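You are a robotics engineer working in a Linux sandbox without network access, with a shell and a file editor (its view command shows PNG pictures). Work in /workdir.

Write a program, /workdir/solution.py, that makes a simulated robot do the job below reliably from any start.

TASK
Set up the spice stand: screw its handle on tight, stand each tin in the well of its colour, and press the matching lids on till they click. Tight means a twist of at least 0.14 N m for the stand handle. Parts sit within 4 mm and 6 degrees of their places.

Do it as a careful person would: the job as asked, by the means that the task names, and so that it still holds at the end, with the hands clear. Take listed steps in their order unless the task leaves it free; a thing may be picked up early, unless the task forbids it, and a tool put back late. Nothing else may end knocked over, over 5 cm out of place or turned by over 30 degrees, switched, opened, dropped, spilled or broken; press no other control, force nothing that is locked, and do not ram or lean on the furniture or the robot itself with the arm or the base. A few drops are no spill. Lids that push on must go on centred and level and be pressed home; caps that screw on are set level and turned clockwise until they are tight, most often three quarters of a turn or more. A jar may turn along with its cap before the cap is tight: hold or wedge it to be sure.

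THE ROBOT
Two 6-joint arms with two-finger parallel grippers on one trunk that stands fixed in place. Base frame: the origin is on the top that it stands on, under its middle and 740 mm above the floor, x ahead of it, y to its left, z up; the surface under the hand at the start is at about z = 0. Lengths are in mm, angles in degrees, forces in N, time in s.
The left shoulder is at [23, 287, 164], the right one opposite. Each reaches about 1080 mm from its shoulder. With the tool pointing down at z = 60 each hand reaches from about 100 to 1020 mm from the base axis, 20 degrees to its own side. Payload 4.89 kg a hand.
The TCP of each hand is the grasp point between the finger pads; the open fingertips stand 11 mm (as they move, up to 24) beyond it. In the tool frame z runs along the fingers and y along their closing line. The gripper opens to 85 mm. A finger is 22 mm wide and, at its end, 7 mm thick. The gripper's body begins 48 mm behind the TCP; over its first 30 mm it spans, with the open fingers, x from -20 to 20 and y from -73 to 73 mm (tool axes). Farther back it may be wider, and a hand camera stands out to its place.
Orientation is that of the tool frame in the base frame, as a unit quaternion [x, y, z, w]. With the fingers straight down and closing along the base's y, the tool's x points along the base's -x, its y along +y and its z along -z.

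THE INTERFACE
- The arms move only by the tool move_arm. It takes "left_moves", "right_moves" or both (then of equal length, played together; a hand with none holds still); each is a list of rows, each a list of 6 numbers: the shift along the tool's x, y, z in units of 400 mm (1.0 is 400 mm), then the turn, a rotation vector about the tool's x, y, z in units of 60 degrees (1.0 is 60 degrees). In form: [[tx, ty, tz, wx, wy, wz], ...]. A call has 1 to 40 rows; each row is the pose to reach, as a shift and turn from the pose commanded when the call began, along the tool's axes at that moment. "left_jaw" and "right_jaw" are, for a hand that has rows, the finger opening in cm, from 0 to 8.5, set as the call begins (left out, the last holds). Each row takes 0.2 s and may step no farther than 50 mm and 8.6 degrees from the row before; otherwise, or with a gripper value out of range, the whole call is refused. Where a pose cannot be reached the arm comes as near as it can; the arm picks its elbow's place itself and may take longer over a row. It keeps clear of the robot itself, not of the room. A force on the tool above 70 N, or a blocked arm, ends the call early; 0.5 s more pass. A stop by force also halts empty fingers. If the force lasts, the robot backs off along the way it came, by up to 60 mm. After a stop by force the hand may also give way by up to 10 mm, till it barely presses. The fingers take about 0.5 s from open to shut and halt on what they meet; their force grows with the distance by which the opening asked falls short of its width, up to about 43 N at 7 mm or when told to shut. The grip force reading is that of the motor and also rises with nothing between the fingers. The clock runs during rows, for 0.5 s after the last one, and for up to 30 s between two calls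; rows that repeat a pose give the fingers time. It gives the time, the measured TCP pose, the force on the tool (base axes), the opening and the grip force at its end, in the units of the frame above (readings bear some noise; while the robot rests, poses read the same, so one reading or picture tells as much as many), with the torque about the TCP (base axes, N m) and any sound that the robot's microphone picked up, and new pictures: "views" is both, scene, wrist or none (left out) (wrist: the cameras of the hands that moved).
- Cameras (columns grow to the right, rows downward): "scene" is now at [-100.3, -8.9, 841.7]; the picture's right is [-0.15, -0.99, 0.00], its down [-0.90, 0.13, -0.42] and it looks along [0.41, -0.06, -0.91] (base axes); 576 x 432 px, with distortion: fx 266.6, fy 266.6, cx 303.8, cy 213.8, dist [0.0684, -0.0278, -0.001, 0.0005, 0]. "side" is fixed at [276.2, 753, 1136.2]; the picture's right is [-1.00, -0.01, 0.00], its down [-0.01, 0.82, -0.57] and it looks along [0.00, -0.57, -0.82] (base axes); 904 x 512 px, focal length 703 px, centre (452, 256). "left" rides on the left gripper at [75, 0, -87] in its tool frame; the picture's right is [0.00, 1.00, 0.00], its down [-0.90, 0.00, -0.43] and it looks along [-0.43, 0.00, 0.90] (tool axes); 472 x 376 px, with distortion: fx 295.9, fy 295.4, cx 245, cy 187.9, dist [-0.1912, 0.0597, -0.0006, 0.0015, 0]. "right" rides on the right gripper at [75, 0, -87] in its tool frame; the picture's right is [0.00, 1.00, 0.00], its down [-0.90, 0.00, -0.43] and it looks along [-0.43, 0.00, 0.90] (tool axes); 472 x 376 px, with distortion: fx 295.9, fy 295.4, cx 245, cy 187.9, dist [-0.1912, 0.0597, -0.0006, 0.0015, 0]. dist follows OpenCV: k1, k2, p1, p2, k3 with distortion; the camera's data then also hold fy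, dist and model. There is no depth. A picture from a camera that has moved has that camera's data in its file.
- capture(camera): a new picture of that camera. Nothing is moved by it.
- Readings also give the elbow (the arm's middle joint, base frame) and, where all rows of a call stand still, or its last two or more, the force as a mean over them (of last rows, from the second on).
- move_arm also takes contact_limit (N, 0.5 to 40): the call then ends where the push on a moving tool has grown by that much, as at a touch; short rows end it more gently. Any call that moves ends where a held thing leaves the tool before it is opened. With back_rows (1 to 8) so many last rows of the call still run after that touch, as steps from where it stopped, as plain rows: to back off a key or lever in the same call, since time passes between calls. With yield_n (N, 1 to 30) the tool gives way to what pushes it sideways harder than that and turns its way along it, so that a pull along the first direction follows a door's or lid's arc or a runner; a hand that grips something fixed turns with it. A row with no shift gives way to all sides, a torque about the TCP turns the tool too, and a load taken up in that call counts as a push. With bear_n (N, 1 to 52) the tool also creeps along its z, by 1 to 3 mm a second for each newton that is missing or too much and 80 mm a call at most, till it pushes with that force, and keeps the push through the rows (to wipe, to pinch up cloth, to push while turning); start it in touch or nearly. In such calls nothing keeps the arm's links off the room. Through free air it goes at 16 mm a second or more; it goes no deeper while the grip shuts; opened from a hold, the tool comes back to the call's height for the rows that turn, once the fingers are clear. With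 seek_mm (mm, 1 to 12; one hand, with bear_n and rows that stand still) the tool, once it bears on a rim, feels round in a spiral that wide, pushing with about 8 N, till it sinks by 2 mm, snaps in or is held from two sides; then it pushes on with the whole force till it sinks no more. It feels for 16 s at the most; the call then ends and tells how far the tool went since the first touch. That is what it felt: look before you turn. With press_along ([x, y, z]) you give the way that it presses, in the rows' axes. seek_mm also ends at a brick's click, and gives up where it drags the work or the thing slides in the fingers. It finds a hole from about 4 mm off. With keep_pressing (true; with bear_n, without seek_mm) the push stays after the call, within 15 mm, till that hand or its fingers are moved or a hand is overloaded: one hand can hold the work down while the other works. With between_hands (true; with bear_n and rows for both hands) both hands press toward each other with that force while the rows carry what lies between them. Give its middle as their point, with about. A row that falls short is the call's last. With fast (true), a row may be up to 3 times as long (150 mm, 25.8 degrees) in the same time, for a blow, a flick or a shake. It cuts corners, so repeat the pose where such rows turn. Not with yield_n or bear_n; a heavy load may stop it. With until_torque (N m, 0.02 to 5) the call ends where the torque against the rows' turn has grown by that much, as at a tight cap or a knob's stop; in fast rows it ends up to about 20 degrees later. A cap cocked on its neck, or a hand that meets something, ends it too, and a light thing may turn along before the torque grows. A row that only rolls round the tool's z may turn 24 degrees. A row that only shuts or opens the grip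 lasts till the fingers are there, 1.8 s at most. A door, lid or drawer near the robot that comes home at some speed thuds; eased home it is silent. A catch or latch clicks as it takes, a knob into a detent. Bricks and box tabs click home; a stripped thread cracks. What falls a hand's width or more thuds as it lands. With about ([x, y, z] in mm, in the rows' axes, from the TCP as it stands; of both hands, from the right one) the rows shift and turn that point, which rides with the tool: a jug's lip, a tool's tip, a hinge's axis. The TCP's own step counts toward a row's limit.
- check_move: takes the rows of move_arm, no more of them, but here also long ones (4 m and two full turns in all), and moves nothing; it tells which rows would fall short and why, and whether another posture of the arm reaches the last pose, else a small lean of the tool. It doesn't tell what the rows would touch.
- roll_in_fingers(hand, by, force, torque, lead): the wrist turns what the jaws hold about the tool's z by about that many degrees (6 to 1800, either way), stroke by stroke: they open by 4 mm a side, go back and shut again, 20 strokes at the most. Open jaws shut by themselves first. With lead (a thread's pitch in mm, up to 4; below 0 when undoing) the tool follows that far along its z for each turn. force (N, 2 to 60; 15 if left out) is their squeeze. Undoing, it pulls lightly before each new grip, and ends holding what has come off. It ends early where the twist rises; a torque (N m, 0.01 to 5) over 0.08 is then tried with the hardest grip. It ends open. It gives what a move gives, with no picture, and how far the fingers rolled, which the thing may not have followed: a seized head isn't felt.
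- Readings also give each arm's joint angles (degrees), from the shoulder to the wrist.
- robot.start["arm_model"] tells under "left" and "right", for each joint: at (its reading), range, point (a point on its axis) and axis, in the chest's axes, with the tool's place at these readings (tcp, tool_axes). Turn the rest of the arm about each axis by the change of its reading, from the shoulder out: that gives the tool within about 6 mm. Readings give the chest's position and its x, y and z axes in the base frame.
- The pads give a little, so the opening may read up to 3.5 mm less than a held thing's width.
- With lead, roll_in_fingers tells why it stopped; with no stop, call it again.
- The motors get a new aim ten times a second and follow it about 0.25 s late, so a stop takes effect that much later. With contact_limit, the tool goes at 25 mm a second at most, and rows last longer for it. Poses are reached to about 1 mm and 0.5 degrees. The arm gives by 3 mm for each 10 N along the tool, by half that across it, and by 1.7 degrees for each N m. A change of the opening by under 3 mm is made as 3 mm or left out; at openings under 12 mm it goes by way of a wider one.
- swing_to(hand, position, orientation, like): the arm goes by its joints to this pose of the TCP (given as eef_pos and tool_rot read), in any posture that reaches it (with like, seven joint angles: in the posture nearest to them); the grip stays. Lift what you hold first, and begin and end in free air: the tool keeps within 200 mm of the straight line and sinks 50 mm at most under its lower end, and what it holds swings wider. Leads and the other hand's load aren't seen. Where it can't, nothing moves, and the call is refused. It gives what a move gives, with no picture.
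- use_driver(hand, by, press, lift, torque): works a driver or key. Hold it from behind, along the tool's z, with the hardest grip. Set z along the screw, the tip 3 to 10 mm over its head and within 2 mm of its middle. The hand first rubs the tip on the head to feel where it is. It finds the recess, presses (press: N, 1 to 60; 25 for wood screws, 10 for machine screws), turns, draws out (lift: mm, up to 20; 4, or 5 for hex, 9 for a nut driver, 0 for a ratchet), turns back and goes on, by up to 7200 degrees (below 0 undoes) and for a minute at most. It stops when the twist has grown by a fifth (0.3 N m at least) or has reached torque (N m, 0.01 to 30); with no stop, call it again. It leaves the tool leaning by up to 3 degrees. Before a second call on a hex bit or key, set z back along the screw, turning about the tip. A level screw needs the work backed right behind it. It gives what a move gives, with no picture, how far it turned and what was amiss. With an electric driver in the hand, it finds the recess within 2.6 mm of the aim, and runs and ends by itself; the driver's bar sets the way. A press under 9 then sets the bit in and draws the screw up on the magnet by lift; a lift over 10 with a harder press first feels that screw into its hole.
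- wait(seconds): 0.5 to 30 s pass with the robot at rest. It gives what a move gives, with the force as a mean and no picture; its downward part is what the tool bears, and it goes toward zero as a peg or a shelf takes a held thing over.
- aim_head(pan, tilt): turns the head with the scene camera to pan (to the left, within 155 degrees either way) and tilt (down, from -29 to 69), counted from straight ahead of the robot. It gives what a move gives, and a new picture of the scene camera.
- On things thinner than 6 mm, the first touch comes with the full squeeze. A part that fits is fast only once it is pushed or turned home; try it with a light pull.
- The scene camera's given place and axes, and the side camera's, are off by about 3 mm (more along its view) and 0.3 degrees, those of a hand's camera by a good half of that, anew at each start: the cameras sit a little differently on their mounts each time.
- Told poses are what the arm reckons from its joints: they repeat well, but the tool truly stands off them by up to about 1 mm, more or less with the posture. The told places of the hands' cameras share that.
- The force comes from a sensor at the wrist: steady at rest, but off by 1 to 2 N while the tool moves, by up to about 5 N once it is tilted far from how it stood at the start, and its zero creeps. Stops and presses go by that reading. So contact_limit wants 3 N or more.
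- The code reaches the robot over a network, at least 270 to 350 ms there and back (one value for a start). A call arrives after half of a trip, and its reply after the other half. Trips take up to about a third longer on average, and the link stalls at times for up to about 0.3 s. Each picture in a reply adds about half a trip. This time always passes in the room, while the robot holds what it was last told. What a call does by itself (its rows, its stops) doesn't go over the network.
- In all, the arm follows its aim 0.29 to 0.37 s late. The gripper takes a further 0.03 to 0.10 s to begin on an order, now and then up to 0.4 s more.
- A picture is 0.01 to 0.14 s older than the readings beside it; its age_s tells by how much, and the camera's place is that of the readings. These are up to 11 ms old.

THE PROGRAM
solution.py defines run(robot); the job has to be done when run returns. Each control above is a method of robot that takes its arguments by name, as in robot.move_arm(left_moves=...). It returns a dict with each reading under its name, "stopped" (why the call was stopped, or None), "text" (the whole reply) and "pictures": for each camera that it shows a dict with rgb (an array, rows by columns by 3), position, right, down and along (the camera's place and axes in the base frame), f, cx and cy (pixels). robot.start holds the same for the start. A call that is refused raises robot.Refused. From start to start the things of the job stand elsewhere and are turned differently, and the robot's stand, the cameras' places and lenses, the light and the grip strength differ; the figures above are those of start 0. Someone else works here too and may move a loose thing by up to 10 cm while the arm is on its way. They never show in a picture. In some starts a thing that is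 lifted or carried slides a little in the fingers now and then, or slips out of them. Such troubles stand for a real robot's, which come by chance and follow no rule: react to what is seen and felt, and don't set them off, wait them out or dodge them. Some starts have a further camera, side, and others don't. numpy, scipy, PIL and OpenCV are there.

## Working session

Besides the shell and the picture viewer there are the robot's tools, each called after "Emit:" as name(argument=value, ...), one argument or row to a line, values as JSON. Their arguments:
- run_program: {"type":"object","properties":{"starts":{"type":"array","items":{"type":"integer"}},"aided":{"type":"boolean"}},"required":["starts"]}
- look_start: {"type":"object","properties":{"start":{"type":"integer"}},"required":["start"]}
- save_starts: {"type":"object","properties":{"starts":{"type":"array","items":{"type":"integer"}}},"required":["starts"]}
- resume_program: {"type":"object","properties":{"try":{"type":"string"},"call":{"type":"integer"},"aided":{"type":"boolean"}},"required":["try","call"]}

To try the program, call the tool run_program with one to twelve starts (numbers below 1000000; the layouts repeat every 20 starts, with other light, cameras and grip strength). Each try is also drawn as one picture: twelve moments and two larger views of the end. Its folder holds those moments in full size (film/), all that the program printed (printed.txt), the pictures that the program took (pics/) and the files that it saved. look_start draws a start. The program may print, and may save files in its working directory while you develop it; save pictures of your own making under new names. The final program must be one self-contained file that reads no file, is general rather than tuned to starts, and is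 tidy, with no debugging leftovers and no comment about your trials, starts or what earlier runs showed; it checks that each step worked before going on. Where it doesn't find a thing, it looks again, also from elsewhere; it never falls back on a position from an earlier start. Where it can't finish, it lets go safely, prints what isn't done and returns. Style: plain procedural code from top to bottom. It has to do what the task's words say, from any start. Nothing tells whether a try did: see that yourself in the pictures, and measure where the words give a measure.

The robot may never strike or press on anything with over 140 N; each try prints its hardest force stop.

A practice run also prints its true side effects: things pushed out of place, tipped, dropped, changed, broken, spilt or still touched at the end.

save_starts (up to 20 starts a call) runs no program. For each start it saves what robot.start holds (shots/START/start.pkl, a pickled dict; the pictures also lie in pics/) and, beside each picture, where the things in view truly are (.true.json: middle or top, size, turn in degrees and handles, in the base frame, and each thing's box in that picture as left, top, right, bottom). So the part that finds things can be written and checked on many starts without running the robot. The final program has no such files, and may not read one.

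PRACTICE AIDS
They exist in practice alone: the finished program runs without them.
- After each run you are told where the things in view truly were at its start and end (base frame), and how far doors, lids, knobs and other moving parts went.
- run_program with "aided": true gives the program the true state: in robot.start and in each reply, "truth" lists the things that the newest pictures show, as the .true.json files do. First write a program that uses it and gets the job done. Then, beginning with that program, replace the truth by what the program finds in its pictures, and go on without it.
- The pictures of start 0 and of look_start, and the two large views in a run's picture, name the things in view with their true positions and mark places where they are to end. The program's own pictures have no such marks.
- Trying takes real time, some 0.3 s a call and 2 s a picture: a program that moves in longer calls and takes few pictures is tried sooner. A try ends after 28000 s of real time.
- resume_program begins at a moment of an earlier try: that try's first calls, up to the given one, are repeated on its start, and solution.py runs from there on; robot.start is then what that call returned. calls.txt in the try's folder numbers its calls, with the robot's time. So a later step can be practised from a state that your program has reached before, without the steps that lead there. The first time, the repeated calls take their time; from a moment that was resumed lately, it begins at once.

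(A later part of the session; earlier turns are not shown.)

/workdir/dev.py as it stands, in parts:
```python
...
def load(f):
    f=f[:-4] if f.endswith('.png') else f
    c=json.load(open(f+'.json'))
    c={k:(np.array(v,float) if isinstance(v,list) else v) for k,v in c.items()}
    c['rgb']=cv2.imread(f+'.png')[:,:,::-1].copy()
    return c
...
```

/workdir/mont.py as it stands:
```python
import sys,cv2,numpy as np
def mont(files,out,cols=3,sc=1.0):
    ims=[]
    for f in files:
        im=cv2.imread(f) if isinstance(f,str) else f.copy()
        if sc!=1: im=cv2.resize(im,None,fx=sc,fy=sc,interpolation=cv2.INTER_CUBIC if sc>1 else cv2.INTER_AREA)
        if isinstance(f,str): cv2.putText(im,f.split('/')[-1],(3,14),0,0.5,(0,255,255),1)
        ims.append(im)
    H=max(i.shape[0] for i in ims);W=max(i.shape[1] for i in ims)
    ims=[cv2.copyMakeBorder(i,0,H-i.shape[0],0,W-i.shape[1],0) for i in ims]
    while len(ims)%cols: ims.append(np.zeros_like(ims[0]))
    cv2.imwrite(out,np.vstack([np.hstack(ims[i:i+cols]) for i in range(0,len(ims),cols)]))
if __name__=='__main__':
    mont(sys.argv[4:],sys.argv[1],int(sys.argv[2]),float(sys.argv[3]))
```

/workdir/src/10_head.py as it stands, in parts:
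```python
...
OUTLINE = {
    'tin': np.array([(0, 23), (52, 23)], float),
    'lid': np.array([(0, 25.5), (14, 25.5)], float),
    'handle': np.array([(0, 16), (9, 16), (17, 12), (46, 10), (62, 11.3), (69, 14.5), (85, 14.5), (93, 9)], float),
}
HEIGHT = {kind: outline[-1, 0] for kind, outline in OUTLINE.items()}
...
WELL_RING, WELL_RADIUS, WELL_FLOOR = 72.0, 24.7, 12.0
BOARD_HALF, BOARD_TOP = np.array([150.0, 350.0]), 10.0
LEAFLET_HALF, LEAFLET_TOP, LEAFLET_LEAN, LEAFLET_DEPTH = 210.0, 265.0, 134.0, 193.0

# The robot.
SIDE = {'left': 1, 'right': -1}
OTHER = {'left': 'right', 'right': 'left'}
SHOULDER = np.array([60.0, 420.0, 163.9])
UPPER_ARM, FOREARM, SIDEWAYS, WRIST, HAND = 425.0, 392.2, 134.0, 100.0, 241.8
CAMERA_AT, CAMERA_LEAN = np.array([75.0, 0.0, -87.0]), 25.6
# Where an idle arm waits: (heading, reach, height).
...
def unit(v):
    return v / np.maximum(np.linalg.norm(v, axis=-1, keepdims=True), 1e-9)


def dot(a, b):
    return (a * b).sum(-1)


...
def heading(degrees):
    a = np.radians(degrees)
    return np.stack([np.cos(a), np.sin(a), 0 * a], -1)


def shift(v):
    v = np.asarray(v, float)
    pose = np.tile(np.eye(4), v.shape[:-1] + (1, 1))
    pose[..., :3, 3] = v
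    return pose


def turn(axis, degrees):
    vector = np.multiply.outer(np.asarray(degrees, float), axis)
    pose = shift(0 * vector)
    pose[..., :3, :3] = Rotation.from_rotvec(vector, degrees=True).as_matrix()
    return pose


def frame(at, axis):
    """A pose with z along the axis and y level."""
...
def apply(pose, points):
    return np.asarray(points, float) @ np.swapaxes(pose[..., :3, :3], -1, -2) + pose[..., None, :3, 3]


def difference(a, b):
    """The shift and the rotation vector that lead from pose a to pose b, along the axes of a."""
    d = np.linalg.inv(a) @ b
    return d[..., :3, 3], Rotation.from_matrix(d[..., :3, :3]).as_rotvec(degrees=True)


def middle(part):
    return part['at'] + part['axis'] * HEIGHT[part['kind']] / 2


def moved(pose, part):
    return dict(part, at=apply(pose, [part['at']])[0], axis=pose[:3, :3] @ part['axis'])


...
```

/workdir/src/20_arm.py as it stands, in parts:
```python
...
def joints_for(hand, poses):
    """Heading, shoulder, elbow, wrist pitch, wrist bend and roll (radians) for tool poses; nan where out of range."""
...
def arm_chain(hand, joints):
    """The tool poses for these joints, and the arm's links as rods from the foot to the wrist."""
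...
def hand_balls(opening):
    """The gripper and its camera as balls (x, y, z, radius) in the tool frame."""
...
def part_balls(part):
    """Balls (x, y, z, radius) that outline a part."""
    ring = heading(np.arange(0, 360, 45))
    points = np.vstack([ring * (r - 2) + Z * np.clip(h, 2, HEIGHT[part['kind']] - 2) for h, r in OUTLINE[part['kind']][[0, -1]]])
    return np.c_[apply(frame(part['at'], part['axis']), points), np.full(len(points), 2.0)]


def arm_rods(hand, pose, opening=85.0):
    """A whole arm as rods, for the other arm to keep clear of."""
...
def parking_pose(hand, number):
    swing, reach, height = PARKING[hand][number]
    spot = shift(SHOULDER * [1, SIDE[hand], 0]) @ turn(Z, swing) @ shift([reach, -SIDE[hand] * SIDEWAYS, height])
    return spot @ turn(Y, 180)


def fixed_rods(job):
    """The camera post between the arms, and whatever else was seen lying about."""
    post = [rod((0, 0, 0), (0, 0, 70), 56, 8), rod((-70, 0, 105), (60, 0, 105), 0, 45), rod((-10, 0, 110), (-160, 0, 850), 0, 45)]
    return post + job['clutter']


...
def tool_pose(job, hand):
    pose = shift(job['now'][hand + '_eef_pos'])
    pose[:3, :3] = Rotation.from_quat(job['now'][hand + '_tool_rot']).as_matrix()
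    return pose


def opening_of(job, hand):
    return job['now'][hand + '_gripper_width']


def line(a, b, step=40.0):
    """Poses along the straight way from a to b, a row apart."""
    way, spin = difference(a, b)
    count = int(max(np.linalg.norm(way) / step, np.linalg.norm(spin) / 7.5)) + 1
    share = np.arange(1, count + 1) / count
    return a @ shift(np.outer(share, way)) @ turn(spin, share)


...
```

```bash
cd /workdir
python3 - <<'E'
import re
s=open('src/10_head.py').read()
s=s.replace("CAMERA_AT, CAMERA_LEAN = np.array([75.0, 0.0, -87.0]), 25.6","CAMERA_AT, CAMERA_LEAN = np.array([75.0, 0.0, -87.4]), 25.48")
s=s.replace('''# The robot.
''','''# What the cameras see of round things: sections from the foot's middle over the side to the top's middle,
# as (height, radius, whether a line shows there).
SECTION = {
    'tin': [(0, 0, 0), (0, 23, 1), (15, 23, 1), (38, 23, 1), (52, 23, 1), (52, 22.3, 1), (48, 22.3, 1), (48, 0, 0)],
    'lid': [(12, 0, 0), (12, 23.5, 1), (0, 23.5, 1), (0, 25.5, 1), (13, 25.5, 0), (14, 24.5, 0), (14, 0, 0)],
    'handle': [(0, 0, 0), (0, 16, 1), (9, 16, 1), (17, 12, 0), (46, 10, 0), (62, 11.3, 0), (69, 14.5, 0), (85, 14.5, 0),
               (93, 9, 0), (93, 0, 0)],
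    'stand': [(0, 0, 0), (0, 108, 1), (24, 108, 0), (26, 106, 0), (26, 0, 0)],
    'well': [(26, 30, 0), (26, 24.7, 1), (12, 24.7, 1), (12, 0, 0)],
    'disc': [(26, 20, 0), (26, 17, 1), (26, 0, 0)],
}

# The robot.
''')
open('src/10_head.py','w').write(s)
E
cat > src/30_see.py <<'E'
# ---------------------------------------------------------------- pictures

def camera_on_tool():
    return shift(CAMERA_AT) @ turn(Y, -CAMERA_LEAN) @ turn(Z, 90)


def view_of(job, hand, picture):
    """A hand camera's picture with what is needed to measure in it."""
    told = shift(picture['position'])
    told[:3, :3] = Rotation.from_matrix(np.stack([picture[k] for k in ('right', 'down', 'along')], 1)).as_matrix()
    rgb = picture['rgb'].astype(np.float32)
    tones = cv2.GaussianBlur(rgb @ np.float32([[0.33, 0.9, 0.4], [0.33, -0.9, 0.4], [0.33, 0, -0.8]]), (0, 0), 0.7)
    slopes = np.concatenate([cv2.Sobel(tones, cv2.CV_32F, *order, scale=1 / 8) for order in ((1, 0), (0, 1))], -1)
    gx, gy = slopes[..., :3], slopes[..., 3:]
    grain = np.percentile(np.sqrt(dot(slopes, slopes)), 25)
    tensor = np.stack([dot(gx, gx) - dot(gy, gy), 2 * dot(gx, gy), dot(slopes, slopes)], -1)
    tensor = cv2.GaussianBlur(tensor, (0, 0), 0.6)
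    view = {'hand': hand, 'told': told, 'pose': told @ job['mount'][hand], 'rgb': rgb, 'tones': tones, 'grain': grain,
            'edges': tensor[..., :2] / (tensor[..., 2:] + (3 * grain + 1) ** 2), 'dist': picture['dist'],
            'focal': np.array([picture['f'], picture['fy']]), 'centre': np.array([picture['cx'], picture['cy']]),
            'tool': told @ np.linalg.inv(camera_on_tool()), 'opening': opening_of(job, hand)}
    view['clear'] = np.zeros(rgb.shape[:2], np.uint8)
    view['clear'][3:-3, 3:-3] = 1
    fingers = hand_balls(view['opening'])[:-4] + [0, 0, 0, 2]
    for half in np.split(fingers, 2):
        cover(view, view['clear'], apply(view['tool'], half[:-1, :3]), half[:-1, 3])
    view['clear'][-22:] = 0
    other = arm_rods(OTHER[hand], tool_pose(job, OTHER[hand]))
    own = arm_chain(hand, joints_for(hand, view['tool']))[1][:5]
    for link in np.vstack([other, own, fixed_rods(job)[:3]]):
        if np.isfinite(link).all():
            cover(view, view['clear'], link[:3] + np.outer(np.linspace(-1, 1, 9), link[3:6] * link[6]), link[7] + link[8] + 4)
    return view


def project(view, points):
    p = (points - view['pose'][:3, 3]) @ view['pose'][:3, :3]
    x, y = np.moveaxis(np.clip(p[..., :2] / np.maximum(p[..., 2:], 1e-3), -3, 3), -1, 0)
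    k1, k2, p1, p2, k3 = view['dist']
    r = x * x + y * y
    gain = 1 + r * (k1 + r * (k2 + r * k3)) + 2 * (p1 * y + p2 * x)
    return view['centre'] + view['focal'] * np.stack([x * gain + p2 * r, y * gain + p1 * r], -1)


def sample(image, pixels):
    flat = pixels.reshape(-1, pixels.shape[-2], 2).astype(np.float32)
    return cv2.remap(image, flat, None, cv2.INTER_LINEAR).reshape(pixels.shape[:-1] + image.shape[2:])


def cover(view, mask, centres, radii):
    """Blank the outline of these balls in the mask."""
    ray = unit(centres - view['pose'][:3, 3])
    across = unit(np.cross(ray, view['pose'][:3, 0]))
    ring = heading(np.arange(0, 360, 30))[:, None]
    rim = centres + (ring[..., :1] * across + ring[..., 1:2] * np.cross(ray, across)) * np.reshape(radii, (-1, 1))
    pixels = project(view, rim[:, ray @ view['pose'][:3, 2] > 0.45]).reshape(-1, 2)
    if len(pixels):
        cv2.fillConvexPoly(mask, cv2.convexHull(pixels.round().astype(np.int32)), 0)


def pose_of(thing):
    return frame(thing['at'], thing['axis']) @ turn(Z, thing.get('yaw', 0))


def round_lines(section, eye, step):
    """The lines that a round thing shows from the eye, in its own axes: points, and the stretch of line at each."""
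    h, r, marked = np.array(section, float).T
    side = unit(np.c_[np.diff(r), np.diff(h)])
    far, bearing = np.hypot(eye[0], eye[1]), np.degrees(np.arctan2(eye[1], eye[0]))
    count = int(2 * np.pi * r.max() / step)
    out = heading((np.arange(count) + 0.5) * 360 / count)
    facing = (side[:, 1:] * (out @ eye - r[:-1, None]) - side[:, :1] * (eye[2] - h[:-1, None])) / np.linalg.norm(eye)
    bend = side[:-1, 0] * side[1:, 1] - side[:-1, 1] * side[1:, 0]
    first, second = facing[:-1], facing[1:]
    marks = np.where(bend[:, None] > 0, np.maximum(first, second) > 0, np.minimum(first, second) > 0.1)
    ring, k = np.nonzero((marks & (marked[1:-1, None] > 0)) | ((bend[:, None] > 0) & (first * second < 0)))
    points = [out[k] * r[ring + 1, None] + h[ring + 1, None] * Z]
    lines = [np.cross(Z, out[k]) * r[ring + 1, None] * 2 * np.pi / count]
    for j in np.flatnonzero(side[:, 1] > 0):
        cosine = (r[j] + side[j, 0] / side[j, 1] * (eye[2] - h[j])) / max(far, 1e-3)
        if abs(cosine) < 1:
            pieces = int(np.hypot(h[j + 1] - h[j], r[j + 1] - r[j]) / step) + 1
            for way in heading(bearing + np.degrees(np.arccos(cosine)) * np.array([-1, 1])):
                piece = ((r[j + 1] - r[j]) * way + (h[j + 1] - h[j]) * Z) / pieces
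                points.append(r[j] * way + h[j] * Z + np.outer(np.arange(pieces) + 0.5, piece))
                lines.append(np.tile(piece, (pieces, 1)))
    return np.vstack(points), np.vstack(lines)


def straight_lines(corners, step):
    points, lines = [], []
    for a, b in zip(corners, corners[1:]):
        pieces = int(np.linalg.norm(b - a) / step) + 1
        points.append(a + np.outer(np.arange(pieces) + 0.5, b - a) / pieces)
        lines.append(np.tile((b - a) / pieces, (pieces, 1)))
    return np.vstack(points), np.vstack(lines)


def lines_of(thing, view, step):
    """The thing's lines in this view: points, the way across the line at each, and the length that each stands for."""
    pose, kind = pose_of(thing), thing['kind']
    eye = (view['pose'][:3, 3] - pose[:3, 3]) @ pose[:3, :3]
    if kind == 'board':
        corners = np.array([(1, 1, 1), (1, -1, 1), (-1, -1, 1), (-1, 1, 1), (1, 1, 1)]) * np.r_[BOARD_HALF, BOARD_TOP]
        points, lines = straight_lines(corners, step)
    elif kind == 'leaflet':
        corners = np.array([(1, 1, 1), (0, 1, 0), (0, -1, 0), (1, -1, 1)]) * [LEAFLET_LEAN, LEAFLET_HALF, LEAFLET_TOP]
        points, lines = straight_lines(corners, step)
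    else:
        points, lines = round_lines(SECTION[kind], eye, step)
    if kind == 'stand':
        for name, offset in [('well', WELL_RING * heading(60 * k)) for k in range(6)] + [('disc', 0)]:
            more = round_lines(SECTION[name], eye - offset, step)
            points, lines = np.vstack([points, more[0] + offset]), np.vstack([lines, more[1]])
    if kind == 'handle':
        h, r = OUTLINE[kind].T
        share = (h - points[:, 2:]) / (eye[2] - points[:, 2:] + 1e-6)
        passing = np.linalg.norm(points[:, None, :2] + share[..., None] * (eye - points)[:, None, :2], axis=-1)
        seen = ~((share > 1e-3) & (passing < r - 0.5)).any(-1)
        points, lines = points[seen], lines[seen]
    across = np.cross(lines, unit(points - eye)) @ pose[:3, :3].T
    return apply(pose, points), unit(across), np.linalg.norm(across, axis=-1)
E
cat > lib.py <<'E'
import json,glob,sys,time,os
import dev
from mont import mont
SRC=['10_head','20_arm','30_see','35_find','40_plan','50_work']
for _f in SRC:
    if os.path.exists(f'/workdir/src/{_f}.py'): exec(compile(open(f'/workdir/src/{_f}.py').read(),_f,'exec'))
def fake_job():
    now={}
    job={'now':now,'mount':{h:np.eye(4) for h in SIDE},'clutter':[],'parts':{},'stand':None,'board':None,'leaflet':None}
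    for h in SIDE: set_pose(job,h,shift(40*Z)@parking_pose(h,0),85.2)
    return job
def set_pose(job,h,P,w):
    job['now'][h+'_eef_pos']=P[:3,3]; job['now'][h+'_tool_rot']=Rotation.from_matrix(P[:3,:3]).as_quat(); job['now'][h+'_gripper_width']=w
def file_view(job,f,w=85.2):
    h='left' if 'left' in os.path.basename(f) else 'right'
    job['now'][h+'_gripper_width']=w
    v=view_of(job,h,dev.load(f)); v['file']=f; return v
def dataset(s):
    d=f'/workdir/runs/009_start{s}' if s<10 else f'/workdir/runs/010_start{s+20}'
    log=json.load(open(d+'/log.json')); fs=[f for f in sorted(glob.glob(d+'/pics/*.png')) if '000_' not in f]
    job=fake_job(); views=[]; T={}
    for l,f in zip(log,fs):
        if l['hand']=='right': set_pose(job,'left',shift(SHOULDER*[1,1,0])@turn(Z,25)@shift([380,-134,330])@turn(Y,180),85)
        v=file_view(job,f,l['w']); v['reading']=np.array(l['pose']); views.append(v)
        for t in l['truth']: T[t['name']]=t
    return job,views,T
def draw(view,things,sc=2,step=3,box=None,mask=True):
    im=view['rgb'][...,::-1].copy()
    if mask: im[view['clear']==0]=im[view['clear']==0]*.6+[70,0,0]
    im=cv2.resize(np.clip(im,0,255).astype(np.uint8),None,fx=sc,fy=sc,interpolation=cv2.INTER_CUBIC)
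    for t in things:
        P=lines_of(t,view,step)[0]
        for p in (project(view,P)+.5)*sc-.5:
            cv2.circle(im,tuple((p*16).round().astype(int)),12,(255,255,0),-1,cv2.LINE_AA,4)
    if box is not None:
        x,y,w,h=[int(b*sc) for b in box]; im=cv2.copyMakeBorder(im,400,400,400,400,0)[max(y+400,0):y+400+h,max(x+400,0):x+400+w]
    return im
def around(view,t,sc=3,size=130,**k):
    c=project(view,middle(t) if t['kind'] in HEIGHT else t['at']); return draw(view,[t],sc,box=(c[0]-size/2,c[1]-size/2,size,size),**k)
E
python3 - <<'E'
exec(open('/workdir/lib.py').read())
job,V,T=dataset(0)
c=np.array(T['spice stand']['centre'],float)
stand={'kind':'stand','at':c-20*Z,'axis':Z,'yaw':T['spice stand']['yaw']+180}
board={'kind':'board','at':np.array(T['white prep board']['centre'])-5*Z,'axis':Z,'yaw':T['white prep board']['yaw']+90}
t=T['spice stand leaflet']; leaf={'kind':'leaflet','at':np.array(t['centre'])*[1,1,0]-96.5*X,'axis':Z,'yaw':t['yaw']+90}
j2=fake_job()
ims=[draw(V[k],[stand,board,leaf],1.3,8) for k in (0,1,2,4)]
ims+=[draw(file_view(j2,'runs/008_start0/pics/129_left.png',45.3),[],1.3),draw(file_view(j2,'runs/008_start0/pics/096_right.png',67),[],1.3)]
mont(ims,'v/a.png',3)
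E
```

```text
(no output)
```

View /workdir/v/a.png

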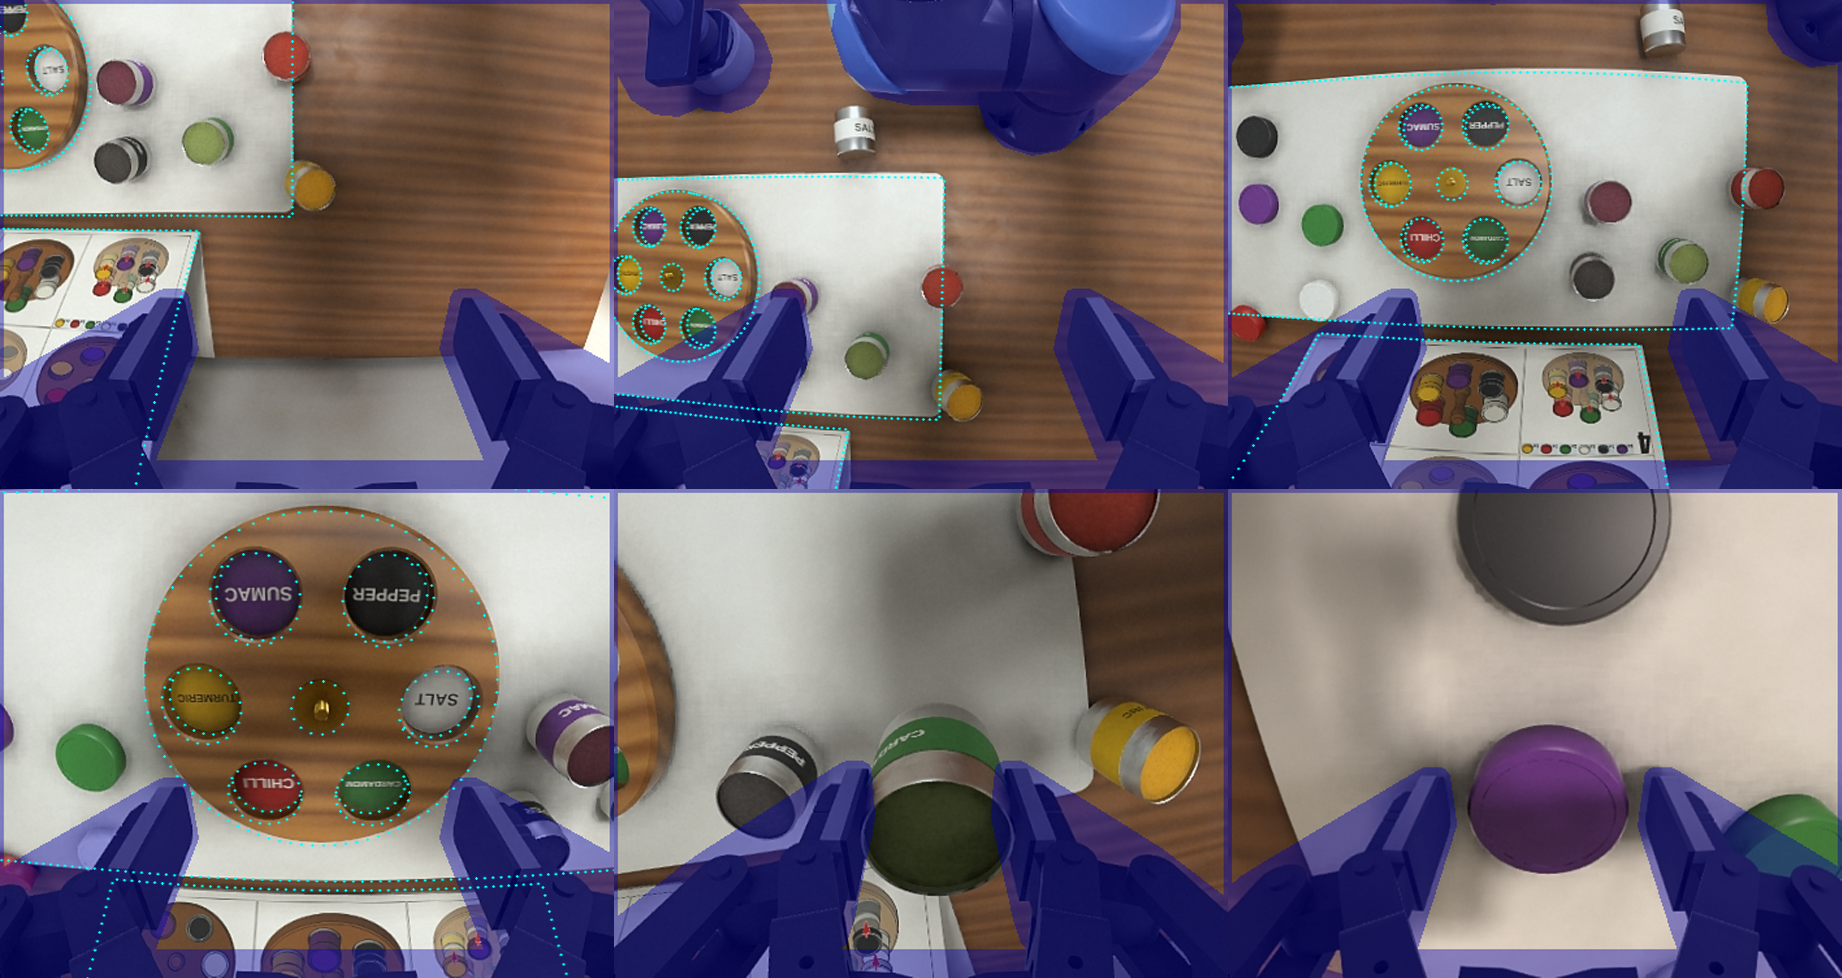

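```bash
cd /workdir && python3 - <<'E'
s=open('src/30_see.py').read()
s=s.replace("""    for half in np.split(fingers, 2):
        cover(view, view['clear'], apply(view['tool'], half[:-1, :3]), half[:-1, 3])
""","""    for finger in np.split(fingers, 2):
        for piece in (finger[:14], finger[12:-1]):
            cover(view, view['clear'], apply(view['tool'], piece[:, :3]), piece[:, 3])
""")
s=s.replace("'tones': tones, 'grain': grain","'slopes': slopes, 'grain': grain")
s+='''

def clear_of(view, things):
    """The view with these parts blanked out."""
    clear = view['clear'].copy()
    for part in things:
        balls = part_balls(part)
        cover(view, clear, balls[:, :3], balls[:, 3] + 4)
    return dict(view, clear=clear)


def measure(view, thing, reach):
    """For points on the thing's lines: the way across, pixels a mm, how far off an edge lies (pixels), and its weight."""
    size = np.linalg.norm(thing['at'] - view['pose'][:3, 3]) / view['focal'][0]
    points, across, length = lines_of(thing, view, np.clip(3 * size, 1.5, 5))
    pixels = project(view, points)
    seen = (sample(view['clear'], pixels[None])[0] > 0) if len(points) else []
    points, across, length, pixels = points[seen], across[seen], length[seen], pixels[seen]
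    if not len(points):
        return points, across, length, length, length
    normal = project(view, points + across) - pixels
    scale = np.linalg.norm(normal, axis=-1)
    normal = unit(normal)[:, None]
    offsets = np.arange(-reach - 1, reach + 1.1)
    spots = pixels[:, None] + normal * offsets[:, None]
    slopes = sample(view['slopes'], spots)
    over = slopes[..., :3] * normal[..., :1] + slopes[..., 3:] * normal[..., 1:]
    strength = np.sqrt(np.maximum(2 * dot(over, over) - dot(slopes, slopes), 0))
    before, here, after = strength[:, :-2], strength[:, 1:-1], strength[:, 2:]
    misses = offsets[1:-1] + np.clip((after - before) / (2 * np.maximum(2 * here - before - after, 1e-6)), -0.5, 0.5)
    worth = (here >= before) * (here > after) * sample(view['clear'], spots[:, 1:-1]) * (here / (here + 3 * view['grain'] + 1)) ** 2
    best = np.arange(len(points)), np.argmax(worth * np.exp(-(misses / (reach + 1)) ** 2), 1)
    return points, across, scale, misses[best], worth[best] * length * scale / 3


def solve(rows, misses, weights, slack, so_far, spread):
    """The change that best removes the misses, wild ones set aside, held back by the slack."""
    change = np.zeros(len(slack))
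    hold = 1 / np.square(slack)
    for width in (2, 1.4, 1, 1):
        trust = weights / (1 + ((misses - rows @ change) / (spread * width)) ** 2) ** 2
        change = np.linalg.solve(rows.T @ (rows * trust[:, None]) + np.diag(hold), rows.T @ (trust * misses) - hold * so_far)
    return change


def levers(points, across, scale, pose):
    """How many pixels each point moves across its line for a mm along, or a degree about, each axis of the pose."""
    spin = np.radians(np.cross(points - pose[:3, 3], across))
    return np.c_[across @ pose[:3, :3], spin @ pose[:3, :3]] * scale[:, None]


def nudged(thing, pivot, change):
    motion = pivot @ shift(change[:3]) @ turn(change[3:], 1.0) @ np.linalg.inv(pivot)
    if 'yaw' in thing:
        return dict(thing, at=apply(motion, [thing['at']])[0], yaw=thing['yaw'] + change[5])
    return moved(motion, thing)


def fit(thing, views, slack, reaches=(5, 3, 2, 2), axes=np.eye(4)):
    """Shift and turn the thing till its lines lie on the pictures' edges. Slack: how far it may go along and about the axes."""
    so_far = np.zeros(6)
    for reach in reaches:
        pivot = axes.copy()
        pivot[:3, 3] = middle(thing) if thing['kind'] in HEIGHT else thing['at']
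        points, across, scale, misses, weights = map(np.concatenate, zip(*(measure(view, thing, reach) for view in views)))
        change = solve(levers(points, across, scale, pivot), misses, weights, slack, so_far, 0.4 * reach)
        so_far += change
        thing = nudged(thing, pivot, change)
    return thing


def calibrate(job, hand, views):
    """Find how the camera sits on this hand, from views of the stand with the hand turned different ways."""
    stand, so_far = job['stand'], np.zeros(12)
    for reach in (8, 6, 4, 3, 2, 2, 2):
        rows, misses, weights = [], [], []
        for view in views:
            points, across, scale, miss, weight = measure(view, stand, reach)
            rows.append(np.c_[levers(points, across, scale, shift(stand['at'])), -levers(points, across, scale, view['pose'])])
            misses.append(miss)
            weights.append(weight)
        slack = [20, 20, 0.01, 0.001, 0.001, 5, 2, 2, 2, 0.2, 0.2, 0.2]
        change = solve(np.vstack(rows), np.concatenate(misses), np.concatenate(weights), slack, so_far, 0.4 * reach)
        so_far += change
        stand = nudged(stand, shift(stand['at']), change[:6])
        job['mount'][hand] = job['mount'][hand] @ shift(change[6:9]) @ turn(change[9:], 1.0)
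        for view in views:
            view['pose'] = view['told'] @ job['mount'][hand]
    return stand
'''
open('src/30_see.py','w').write(s)
E
cat >> lib.py <<'E'
def true_stand(T):
    return {'kind':'stand','at':np.array(T['spice stand']['centre'],float)-20*Z,'axis':Z,'yaw':T['spice stand']['yaw']+180}
def rms(views,thing):
    m,w=[np.concatenate(a) for a in zip(*(measure(v,thing,2)[3:] for v in views))]
    return np.sqrt((w*np.minimum(m*m,1)).sum()/w.sum())
def ringmap(pairs,hs,rs,test=None):
    """mean edge strength on circles (h,r); pairs of (view,pose); test(out,eye)->bool picks the arc"""
    tot=np.zeros((len(hs),len(rs))); n=np.zeros_like(tot)
    out=heading(np.arange(0,360,4.))
    for v,pose in pairs:
        eye=(v['pose'][:3,3]-pose[:3,3])@pose[:3,:3]
        o=out[test(out,eye)] if test else out
        if not len(o): continue
        P=hs[:,None,None,None]*Z+rs[None,:,None,None]*o
        A=unit(np.cross(np.cross(Z,o),P-eye))
        px=project(v,apply(pose,P.reshape(-1,3))).reshape(P.shape[:-1]+(2,)); nn=unit(project(v,apply(pose,(P+A).reshape(-1,3))).reshape(px.shape)-px)
        s=sample(v['slopes'],px); ov=s[...,:3]*nn[...,:1]+s[...,3:]*nn[...,1:]
        st=np.sqrt(np.maximum(2*dot(ov,ov)-dot(s,s),0)); c=sample(v['clear'],px)
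        tot+=(c*st/(st+15)).sum(-1); n+=c.sum(-1)
    return tot/np.maximum(n,1)
def heat(m,hs,rs,sc,title=''):
    im=cv2.applyColorMap((255*m/m.max()).astype(np.uint8)[::-1],cv2.COLORMAP_TURBO); im=cv2.resize(im,None,fx=sc,fy=sc,interpolation=cv2.INTER_NEAREST)
    for i,h in enumerate(hs):
        if abs(h-round(h/2)*2)<1e-6: y=int((len(hs)-1-i+.5)*sc); cv2.line(im,(0,y),(im.shape[1],y),(90,90,90),1); cv2.putText(im,'%d'%round(h),(0,y),0,.4,(255,255,255))
    for i,r in enumerate(rs):
        if abs(r-round(r/2)*2)<1e-6: x=int((i+.5)*sc); cv2.line(im,(x,0),(x,im.shape[0]),(90,90,90),1); cv2.putText(im,'%d'%round(r),(x,im.shape[0]-3),0,.4,(255,255,255))
    cv2.putText(im,title,(25,12),0,.45,(255,255,255)); return im
E
cat > /tmp/t.py <<'E'
exec(open('/workdir/lib.py').read())
pairs=[];wp=[]
for s in range(20):
    job,V,T=dataset(s)
    out=[]
    for h,vs in (('left',V[3:6]),('right',V[9:12])):
        job['stand']=true_stand(T)
        st=calibrate(job,h,vs); r1=rms(vs,st); m1=np.r_[difference(np.eye(4),job['mount'][h])]
        for v in vs:
            pairs.append((dict(v),pose_of(st))); wp+=[(dict(v),pose_of(st)@shift(72*heading(60*k))) for k in range(6)]
        job['mount'][h]=np.eye(4)
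        for v in vs: v['told']=v['pose']=v['reading']@camera_on_tool()
        st2=calibrate(job,h,vs); r2=rms(vs,st2)
        out.append(f"{(st['at']-job['stand']['at'])[:2].round(1)} {m1.round(1)} {r1:.2f} {r2:.2f}")
    if s<8: print(s,*out)
ims=[]
far=lambda o,e:o@unit(e*[1,1,0])<-.5
near=lambda o,e:o@unit(e*[1,1,0])>.5
hs=np.arange(8,30.1,.25); rs=np.arange(18,30.1,.25)
ims+=[heat(ringmap(wp[::5],hs,rs,t),hs,rs,6,n) for t,n in ((far,'well far'),(near,'well near'))]
rs=np.arange(12,24.1,.25); ims.append(heat(ringmap(pairs[::2],hs,rs),hs,rs,6,'disc'))
rs=np.arange(100,112.1,.25); ims+=[heat(ringmap(pairs[::2],hs,rs,t),hs,rs,6,n) for t,n in ((far,'stand far'),(near,'stand near'))]
mont(ims,'v/a.png',5)
E
time python3 /tmp/t.py
```

```text
0 [-0.2 -0.6] [-2.   1.7  0.8 -0.2  0.1  0.1] 0.59 0.59 [1.1 1.2] [-0.8  2.1 -1.9 -0.1  0.   0. ] 0.59 0.59
1 [-0.2 -0.2] [ 0.5  0.1 -4.8 -0.2  0.2  0.1] 0.61 0.62 [-0.1 -0.8] [-1.   1.3 -2.1 -0.1  0.1  0.1] 0.59 0.59
2 [0.  1.7] [-1.6  1.3 -0.5  0.   0.1  0.1] 0.60 0.60 [1.3 0.9] [ 2.1  2.  -2.9 -0.1  0.1  0. ] 0.58 0.58
3 [0.5 0.2] [-0.4  1.6  2.1  0.1  0.1  0. ] 0.59 0.59 [0.7 1.1] [ 0.1 -0.2 -6.6 -0.1  0.1 -0. ] 0.58 0.63
4 [0.2 0.3] [-0.3  1.5 -3.7 -0.2  0.2  0.1] 0.61 0.62 [ 0.9 -0.6] [-1.2 -0.3 -7.7 -0.   0.   0. ] 0.59 0.59
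5 [-0.6  0.6] [-0.1  1.6  0.6 -0.1  0.1  0.1] 0.61 0.61 [0.8 1.9] [-0.3  1.4 -7.1 -0.2 -0.  -0. ] 0.60 0.61
6 [0.1 0.2] [-0.3  2.1  3.6 -0.1  0.1  0.1] 0.62 0.62 [1.5 1.8] [-0.7  2.1 -2.3 -0.  -0.1 -0.1] 0.62 0.63
7 [-1.4 -0.8] [-1.4  0.5 -7.5 -0.1  0.1  0.1] 0.57 0.57 [0. 1.] [ 0.9  0.8 -8.3 -0.2  0.2  0.1] 0.57 0.57
real	0m27.653s
user	0m40.180s
sys	0m1.319s
```

View /workdir/v/a.png

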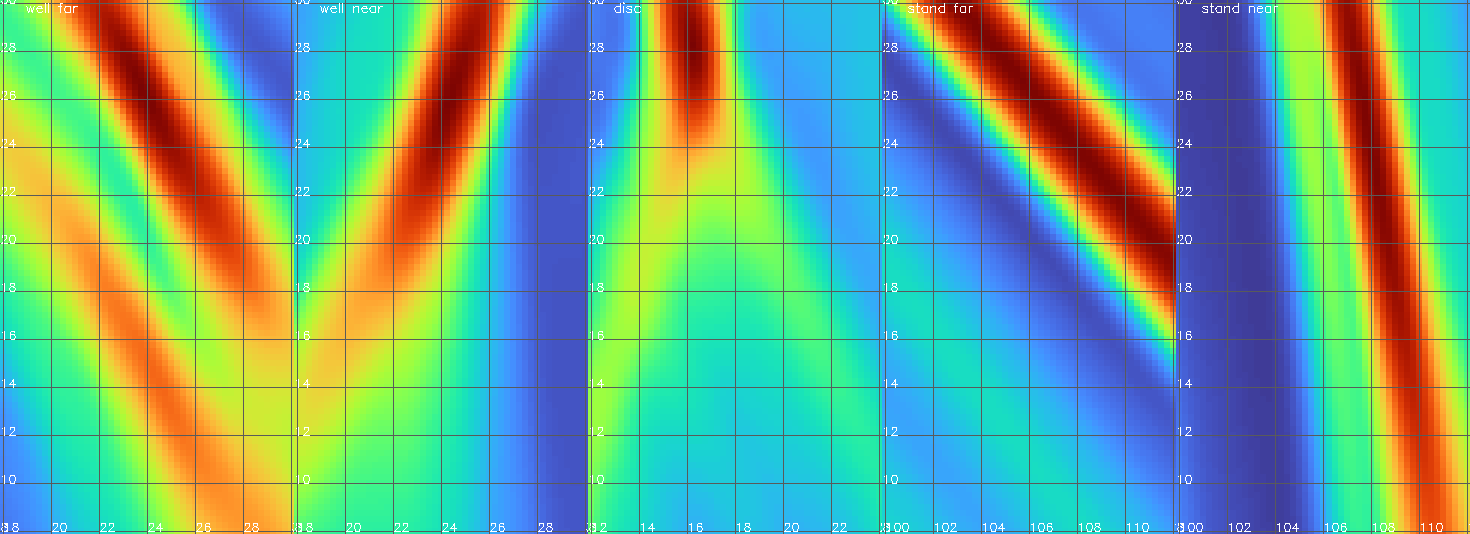

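```bash
cd /workdir && cat > /tmp/t.py <<'E'
exec(open('/workdir/lib.py').read())
import pickle
G=dict(ring=72,wr=24.3,wh=26,fr=24.3,fh=13,sr=107,sh=25,dr=16.2,dh=27,br=108,bh=0)
K=list(G)
D=[]
for s in range(20):
    job,V,T=dataset(s)
    for h,vs in (('left',V[2:6]),('right',V[8:12])):
        job['stand']=true_stand(T); st=calibrate(job,h,vs)
        D.append(dict(vs=vs,st=st,m=job['mount'][h]))
out=heading(np.arange(0,360,6.))
_lo=lines_of
def lines_of(t,v,step):
    pose=pose_of(t); eye=(v['pose'][:3,3]-pose[:3,3])@pose[:3,:3]
    c=t['c']; o=heading(np.arange(0,360,t['da'])); o=o[t['test'](o,eye-c,t['r'])]
    P=c+o*t['r']+t['h']*Z; A=np.cross(np.cross(Z,o)*t['r']*np.radians(t['da']),unit(P-eye))@pose[:3,:3].T
    return apply(pose,P),unit(A),np.linalg.norm(A,axis=-1)
al=lambda o,e,r:np.ones(len(o),bool); far=lambda o,e,r:(o@e-r)/np.linalg.norm(e)<-.15; near=lambda o,e,r:(o@e-r)>0
for it in range(5):
    H=np.zeros((len(K),)*2); b=np.zeros(len(K)); keep=[]; res={}
    for d in D:
        R=[];M=[];W=[]
        for v in d['vs']:
            v['pose']=v['told']@d['m']
            fs=[(G['ring']*heading(60*k),a,b_,t,8.) for k in range(6) for a,b_,t in (('wr','wh',al),('fr','fh',far))]+[(0*Z,'sr','sh',lambda o,e,r:~near(o,e,r),2.),(0*Z,'dr','dh',al,10.),(0*Z,'br','bh',near,2.)]
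            for c,a,b_,t,da in fs:
                th=dict(d['st'],c=c,r=G[a],h=G[b_],test=t,da=da)
                P,A,sc,m,w=measure(v,th,2)
                if not len(P): continue
                pose=pose_of(th); g=np.zeros((len(P),len(K))); cw=apply(pose,[c])[0]
                g[:,K.index(a)]=dot(A,unit((P-cw)*[1,1,0]))*sc; g[:,K.index(b_)]=A[:,2]*sc
                if np.any(c): g[:,0]=A@unit((cw-th['at'])*[1,1,0])*sc
                R.append(np.c_[levers(P,A,sc,shift(th['at'])),-levers(P,A,sc,v['pose']),g]);M.append(m);W.append(w/(1+(m/.8)**2)**2)
                res.setdefault(a,[]).append(np.c_[m,w])
        R=np.vstack(R);M=np.concatenate(M);W=np.concatenate(W)
        N=R.T@(R*W[:,None]); y=R.T@(W*M); hold=1/np.square([20,20,.01,.001,.001,5,2,2,3,.2,.2,.2]); 
        A_=N[:12,:12]+np.diag(hold); y0=y[:12]-hold*np.r_[np.zeros(6),np.r_[difference(np.eye(4),d['m'])]]
        H+=N[12:,12:]-N[12:,:12]@np.linalg.solve(A_,N[:12,12:]); b+=y[12:]-N[12:,:12]@np.linalg.solve(A_,y0); keep.append((A_,y0,N[:12,12:]))
    dg=np.linalg.solve(H+np.eye(len(K))*1,b)
    for k,x in zip(K,dg): G[k]+=x
    for d,(A_,y0,B) in zip(D,keep):
        ch=np.linalg.solve(A_,y0-B@dg); d['st']=nudged(d['st'],shift(d['st']['at']),ch[:6]); d['m']=d['m']@shift(ch[6:9])@turn(ch[9:],1.)
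    ms=np.array([np.r_[difference(np.eye(4),d['m'])] for d in D])
    print({k:round(float(x),2) for k,x in G.items()}); print('   ',ms.mean(0).round(2),ms.std(0).round(2),{a:round(float(np.sqrt((np.vstack(r)[:,1]*np.minimum(np.vstack(r)[:,0]**2,1)).sum()/np.vstack(r)[:,1].sum())),2) for a,r in res.items()})
v=D[0]['vs'][2]; lines_of=_lo
cv2.imwrite('v/a.png',cv2.resize(v['rgb'][5:280,105:395,::-1].astype(np.uint8),None,fx=4,fy=4,interpolation=cv2.INTER_CUBIC))
E
time python3 /tmp/t.py
```

```text
{'ring': 72.08, 'wr': 24.29, 'wh': 24.31, 'fr': 24.01, 'fh': 12.84, 'sr': 107.97, 'sh': 22.49, 'dr': 16.21, 'dh': 26.51, 'br': 107.78, 'bh': 0.12}
    [-0.18  0.77 -1.67  0.01  0.07  0.01] [1.08 0.92 2.73 0.09 0.12 0.1 ] {'wr': 0.56, 'fr': 0.72, 'sr': 0.73, 'dr': 0.63, 'br': 0.63}
{'ring': 72.19, 'wr': 24.31, 'wh': 23.51, 'fr': 23.91, 'fh': 12.65, 'sr': 108.18, 'sh': 21.78, 'dr': 16.21, 'dh': 26.27, 'br': 107.72, 'bh': 0.29}
    [-0.16  0.32 -1.33 -0.03  0.07  0.01] [1.08 0.91 2.73 0.09 0.13 0.1 ] {'wr': 0.53, 'fr': 0.58, 'sr': 0.29, 'dr': 0.46, 'br': 0.53}
{'ring': 72.25, 'wr': 24.31, 'wh': 23.21, 'fr': 23.89, 'fh': 12.58, 'sr': 108.27, 'sh': 21.53, 'dr': 16.2, 'dh': 26.24, 'br': 107.68, 'bh': 0.49}
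    [-0.16  0.15 -1.24 -0.05  0.07  0.  ] [1.08 0.9  2.73 0.09 0.13 0.1 ] {'wr': 0.53, 'fr': 0.55, 'sr': 0.25, 'dr': 0.4, 'br': 0.5}
{'ring': 72.29, 'wr': 24.32, 'wh': 23.08, 'fr': 23.88, 'fh': 12.54, 'sr': 108.31, 'sh': 21.42, 'dr': 16.18, 'dh': 26.25, 'br': 107.66, 'bh': 0.71}
    [-0.15  0.08 -1.22 -0.06  0.07 -0.  ] [1.08 0.9  2.73 0.09 0.13 0.1 ] {'wr': 0.53, 'fr': 0.54, 'sr': 0.24, 'dr': 0.39, 'br': 0.49}
{'ring': 72.3, 'wr': 24.32, 'wh': 23.03, 'fr': 23.88, 'fh': 12.51, 'sr': 108.32, 'sh': 21.38, 'dr': 16.16, 'dh': 26.28, 'br': 107.65, 'bh': 0.93}
    [-0.15  0.05 -1.21 -0.06  0.07 -0.  ] [1.08 0.9  2.73 0.09 0.13 0.1 ] {'wr': 0.53, 'fr': 0.54, 'sr': 0.24, 'dr': 0.39, 'br': 0.48}
real	0m15.543s
user	0m19.987s
sys	0m0.851s
```

View /workdir/v/a.png

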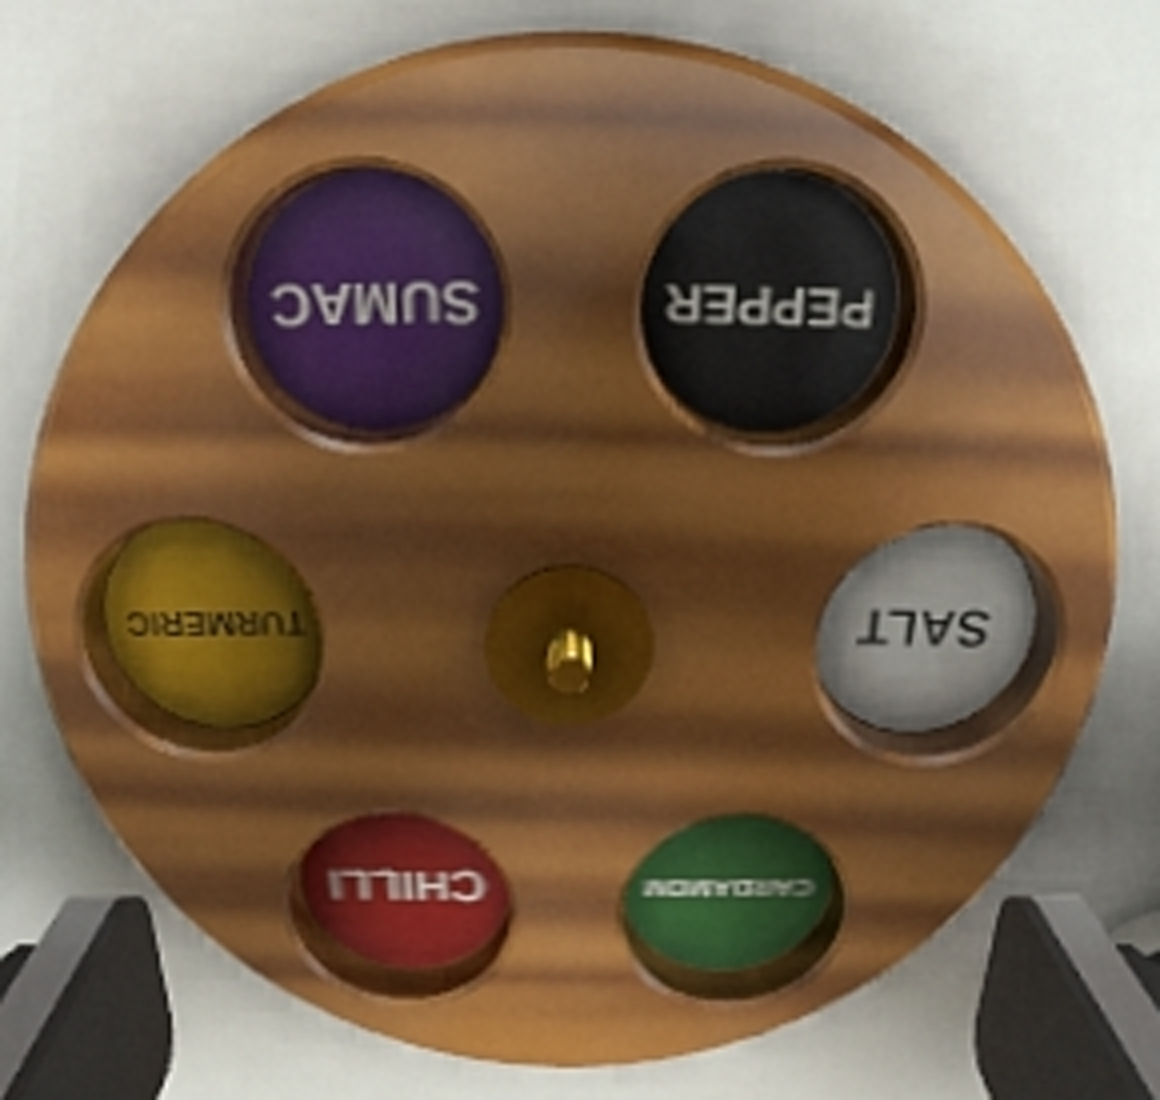

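```bash
cd /workdir && sed -i "s/(('wr','wh',al)/(('wr','wh',near)/; s/G=dict(.*/G=dict(ring=72,wr=24,wh=24,fr=23.7,fh=12.5,sr=108,sh=22,dr=16.2,dh=26.3,br=108,bh=0.5)/; s/H+np.eye(len(K))\*1/H+np.diag([FIX*1e9 if k in ('ring','sr') else 1 for k in K])/; 1a FIX=int(sys.argv[1])" /tmp/t.py && python3 /tmp/t.py 0 | tail -2;  python3 /tmp/t.py 1 | tail -2
```

```text
{'ring': 72.28, 'wr': 24.43, 'wh': 22.92, 'fr': 23.68, 'fh': 12.44, 'sr': 108.34, 'sh': 20.96, 'dr': 16.16, 'dh': 25.89, 'br': 107.67, 'bh': 1.51}
    [-0.19 -0.24 -0.83 -0.09  0.08 -0.02] [1.08 0.9  2.74 0.1  0.12 0.08] {'wr': 0.48, 'fr': 0.54, 'sr': 0.22, 'dr': 0.37, 'br': 0.45}
{'ring': 72.0, 'wr': 24.35, 'wh': 23.43, 'fr': 23.6, 'fh': 12.96, 'sr': 108.0, 'sh': 21.38, 'dr': 16.11, 'dh': 26.31, 'br': 107.56, 'bh': 1.51}
    [-0.18 -0.04 -0.48 -0.07  0.08 -0.01] [1.09 0.91 2.73 0.09 0.12 0.09] {'wr': 0.48, 'fr': 0.54, 'sr': 0.22, 'dr': 0.37, 'br': 0.45}
```

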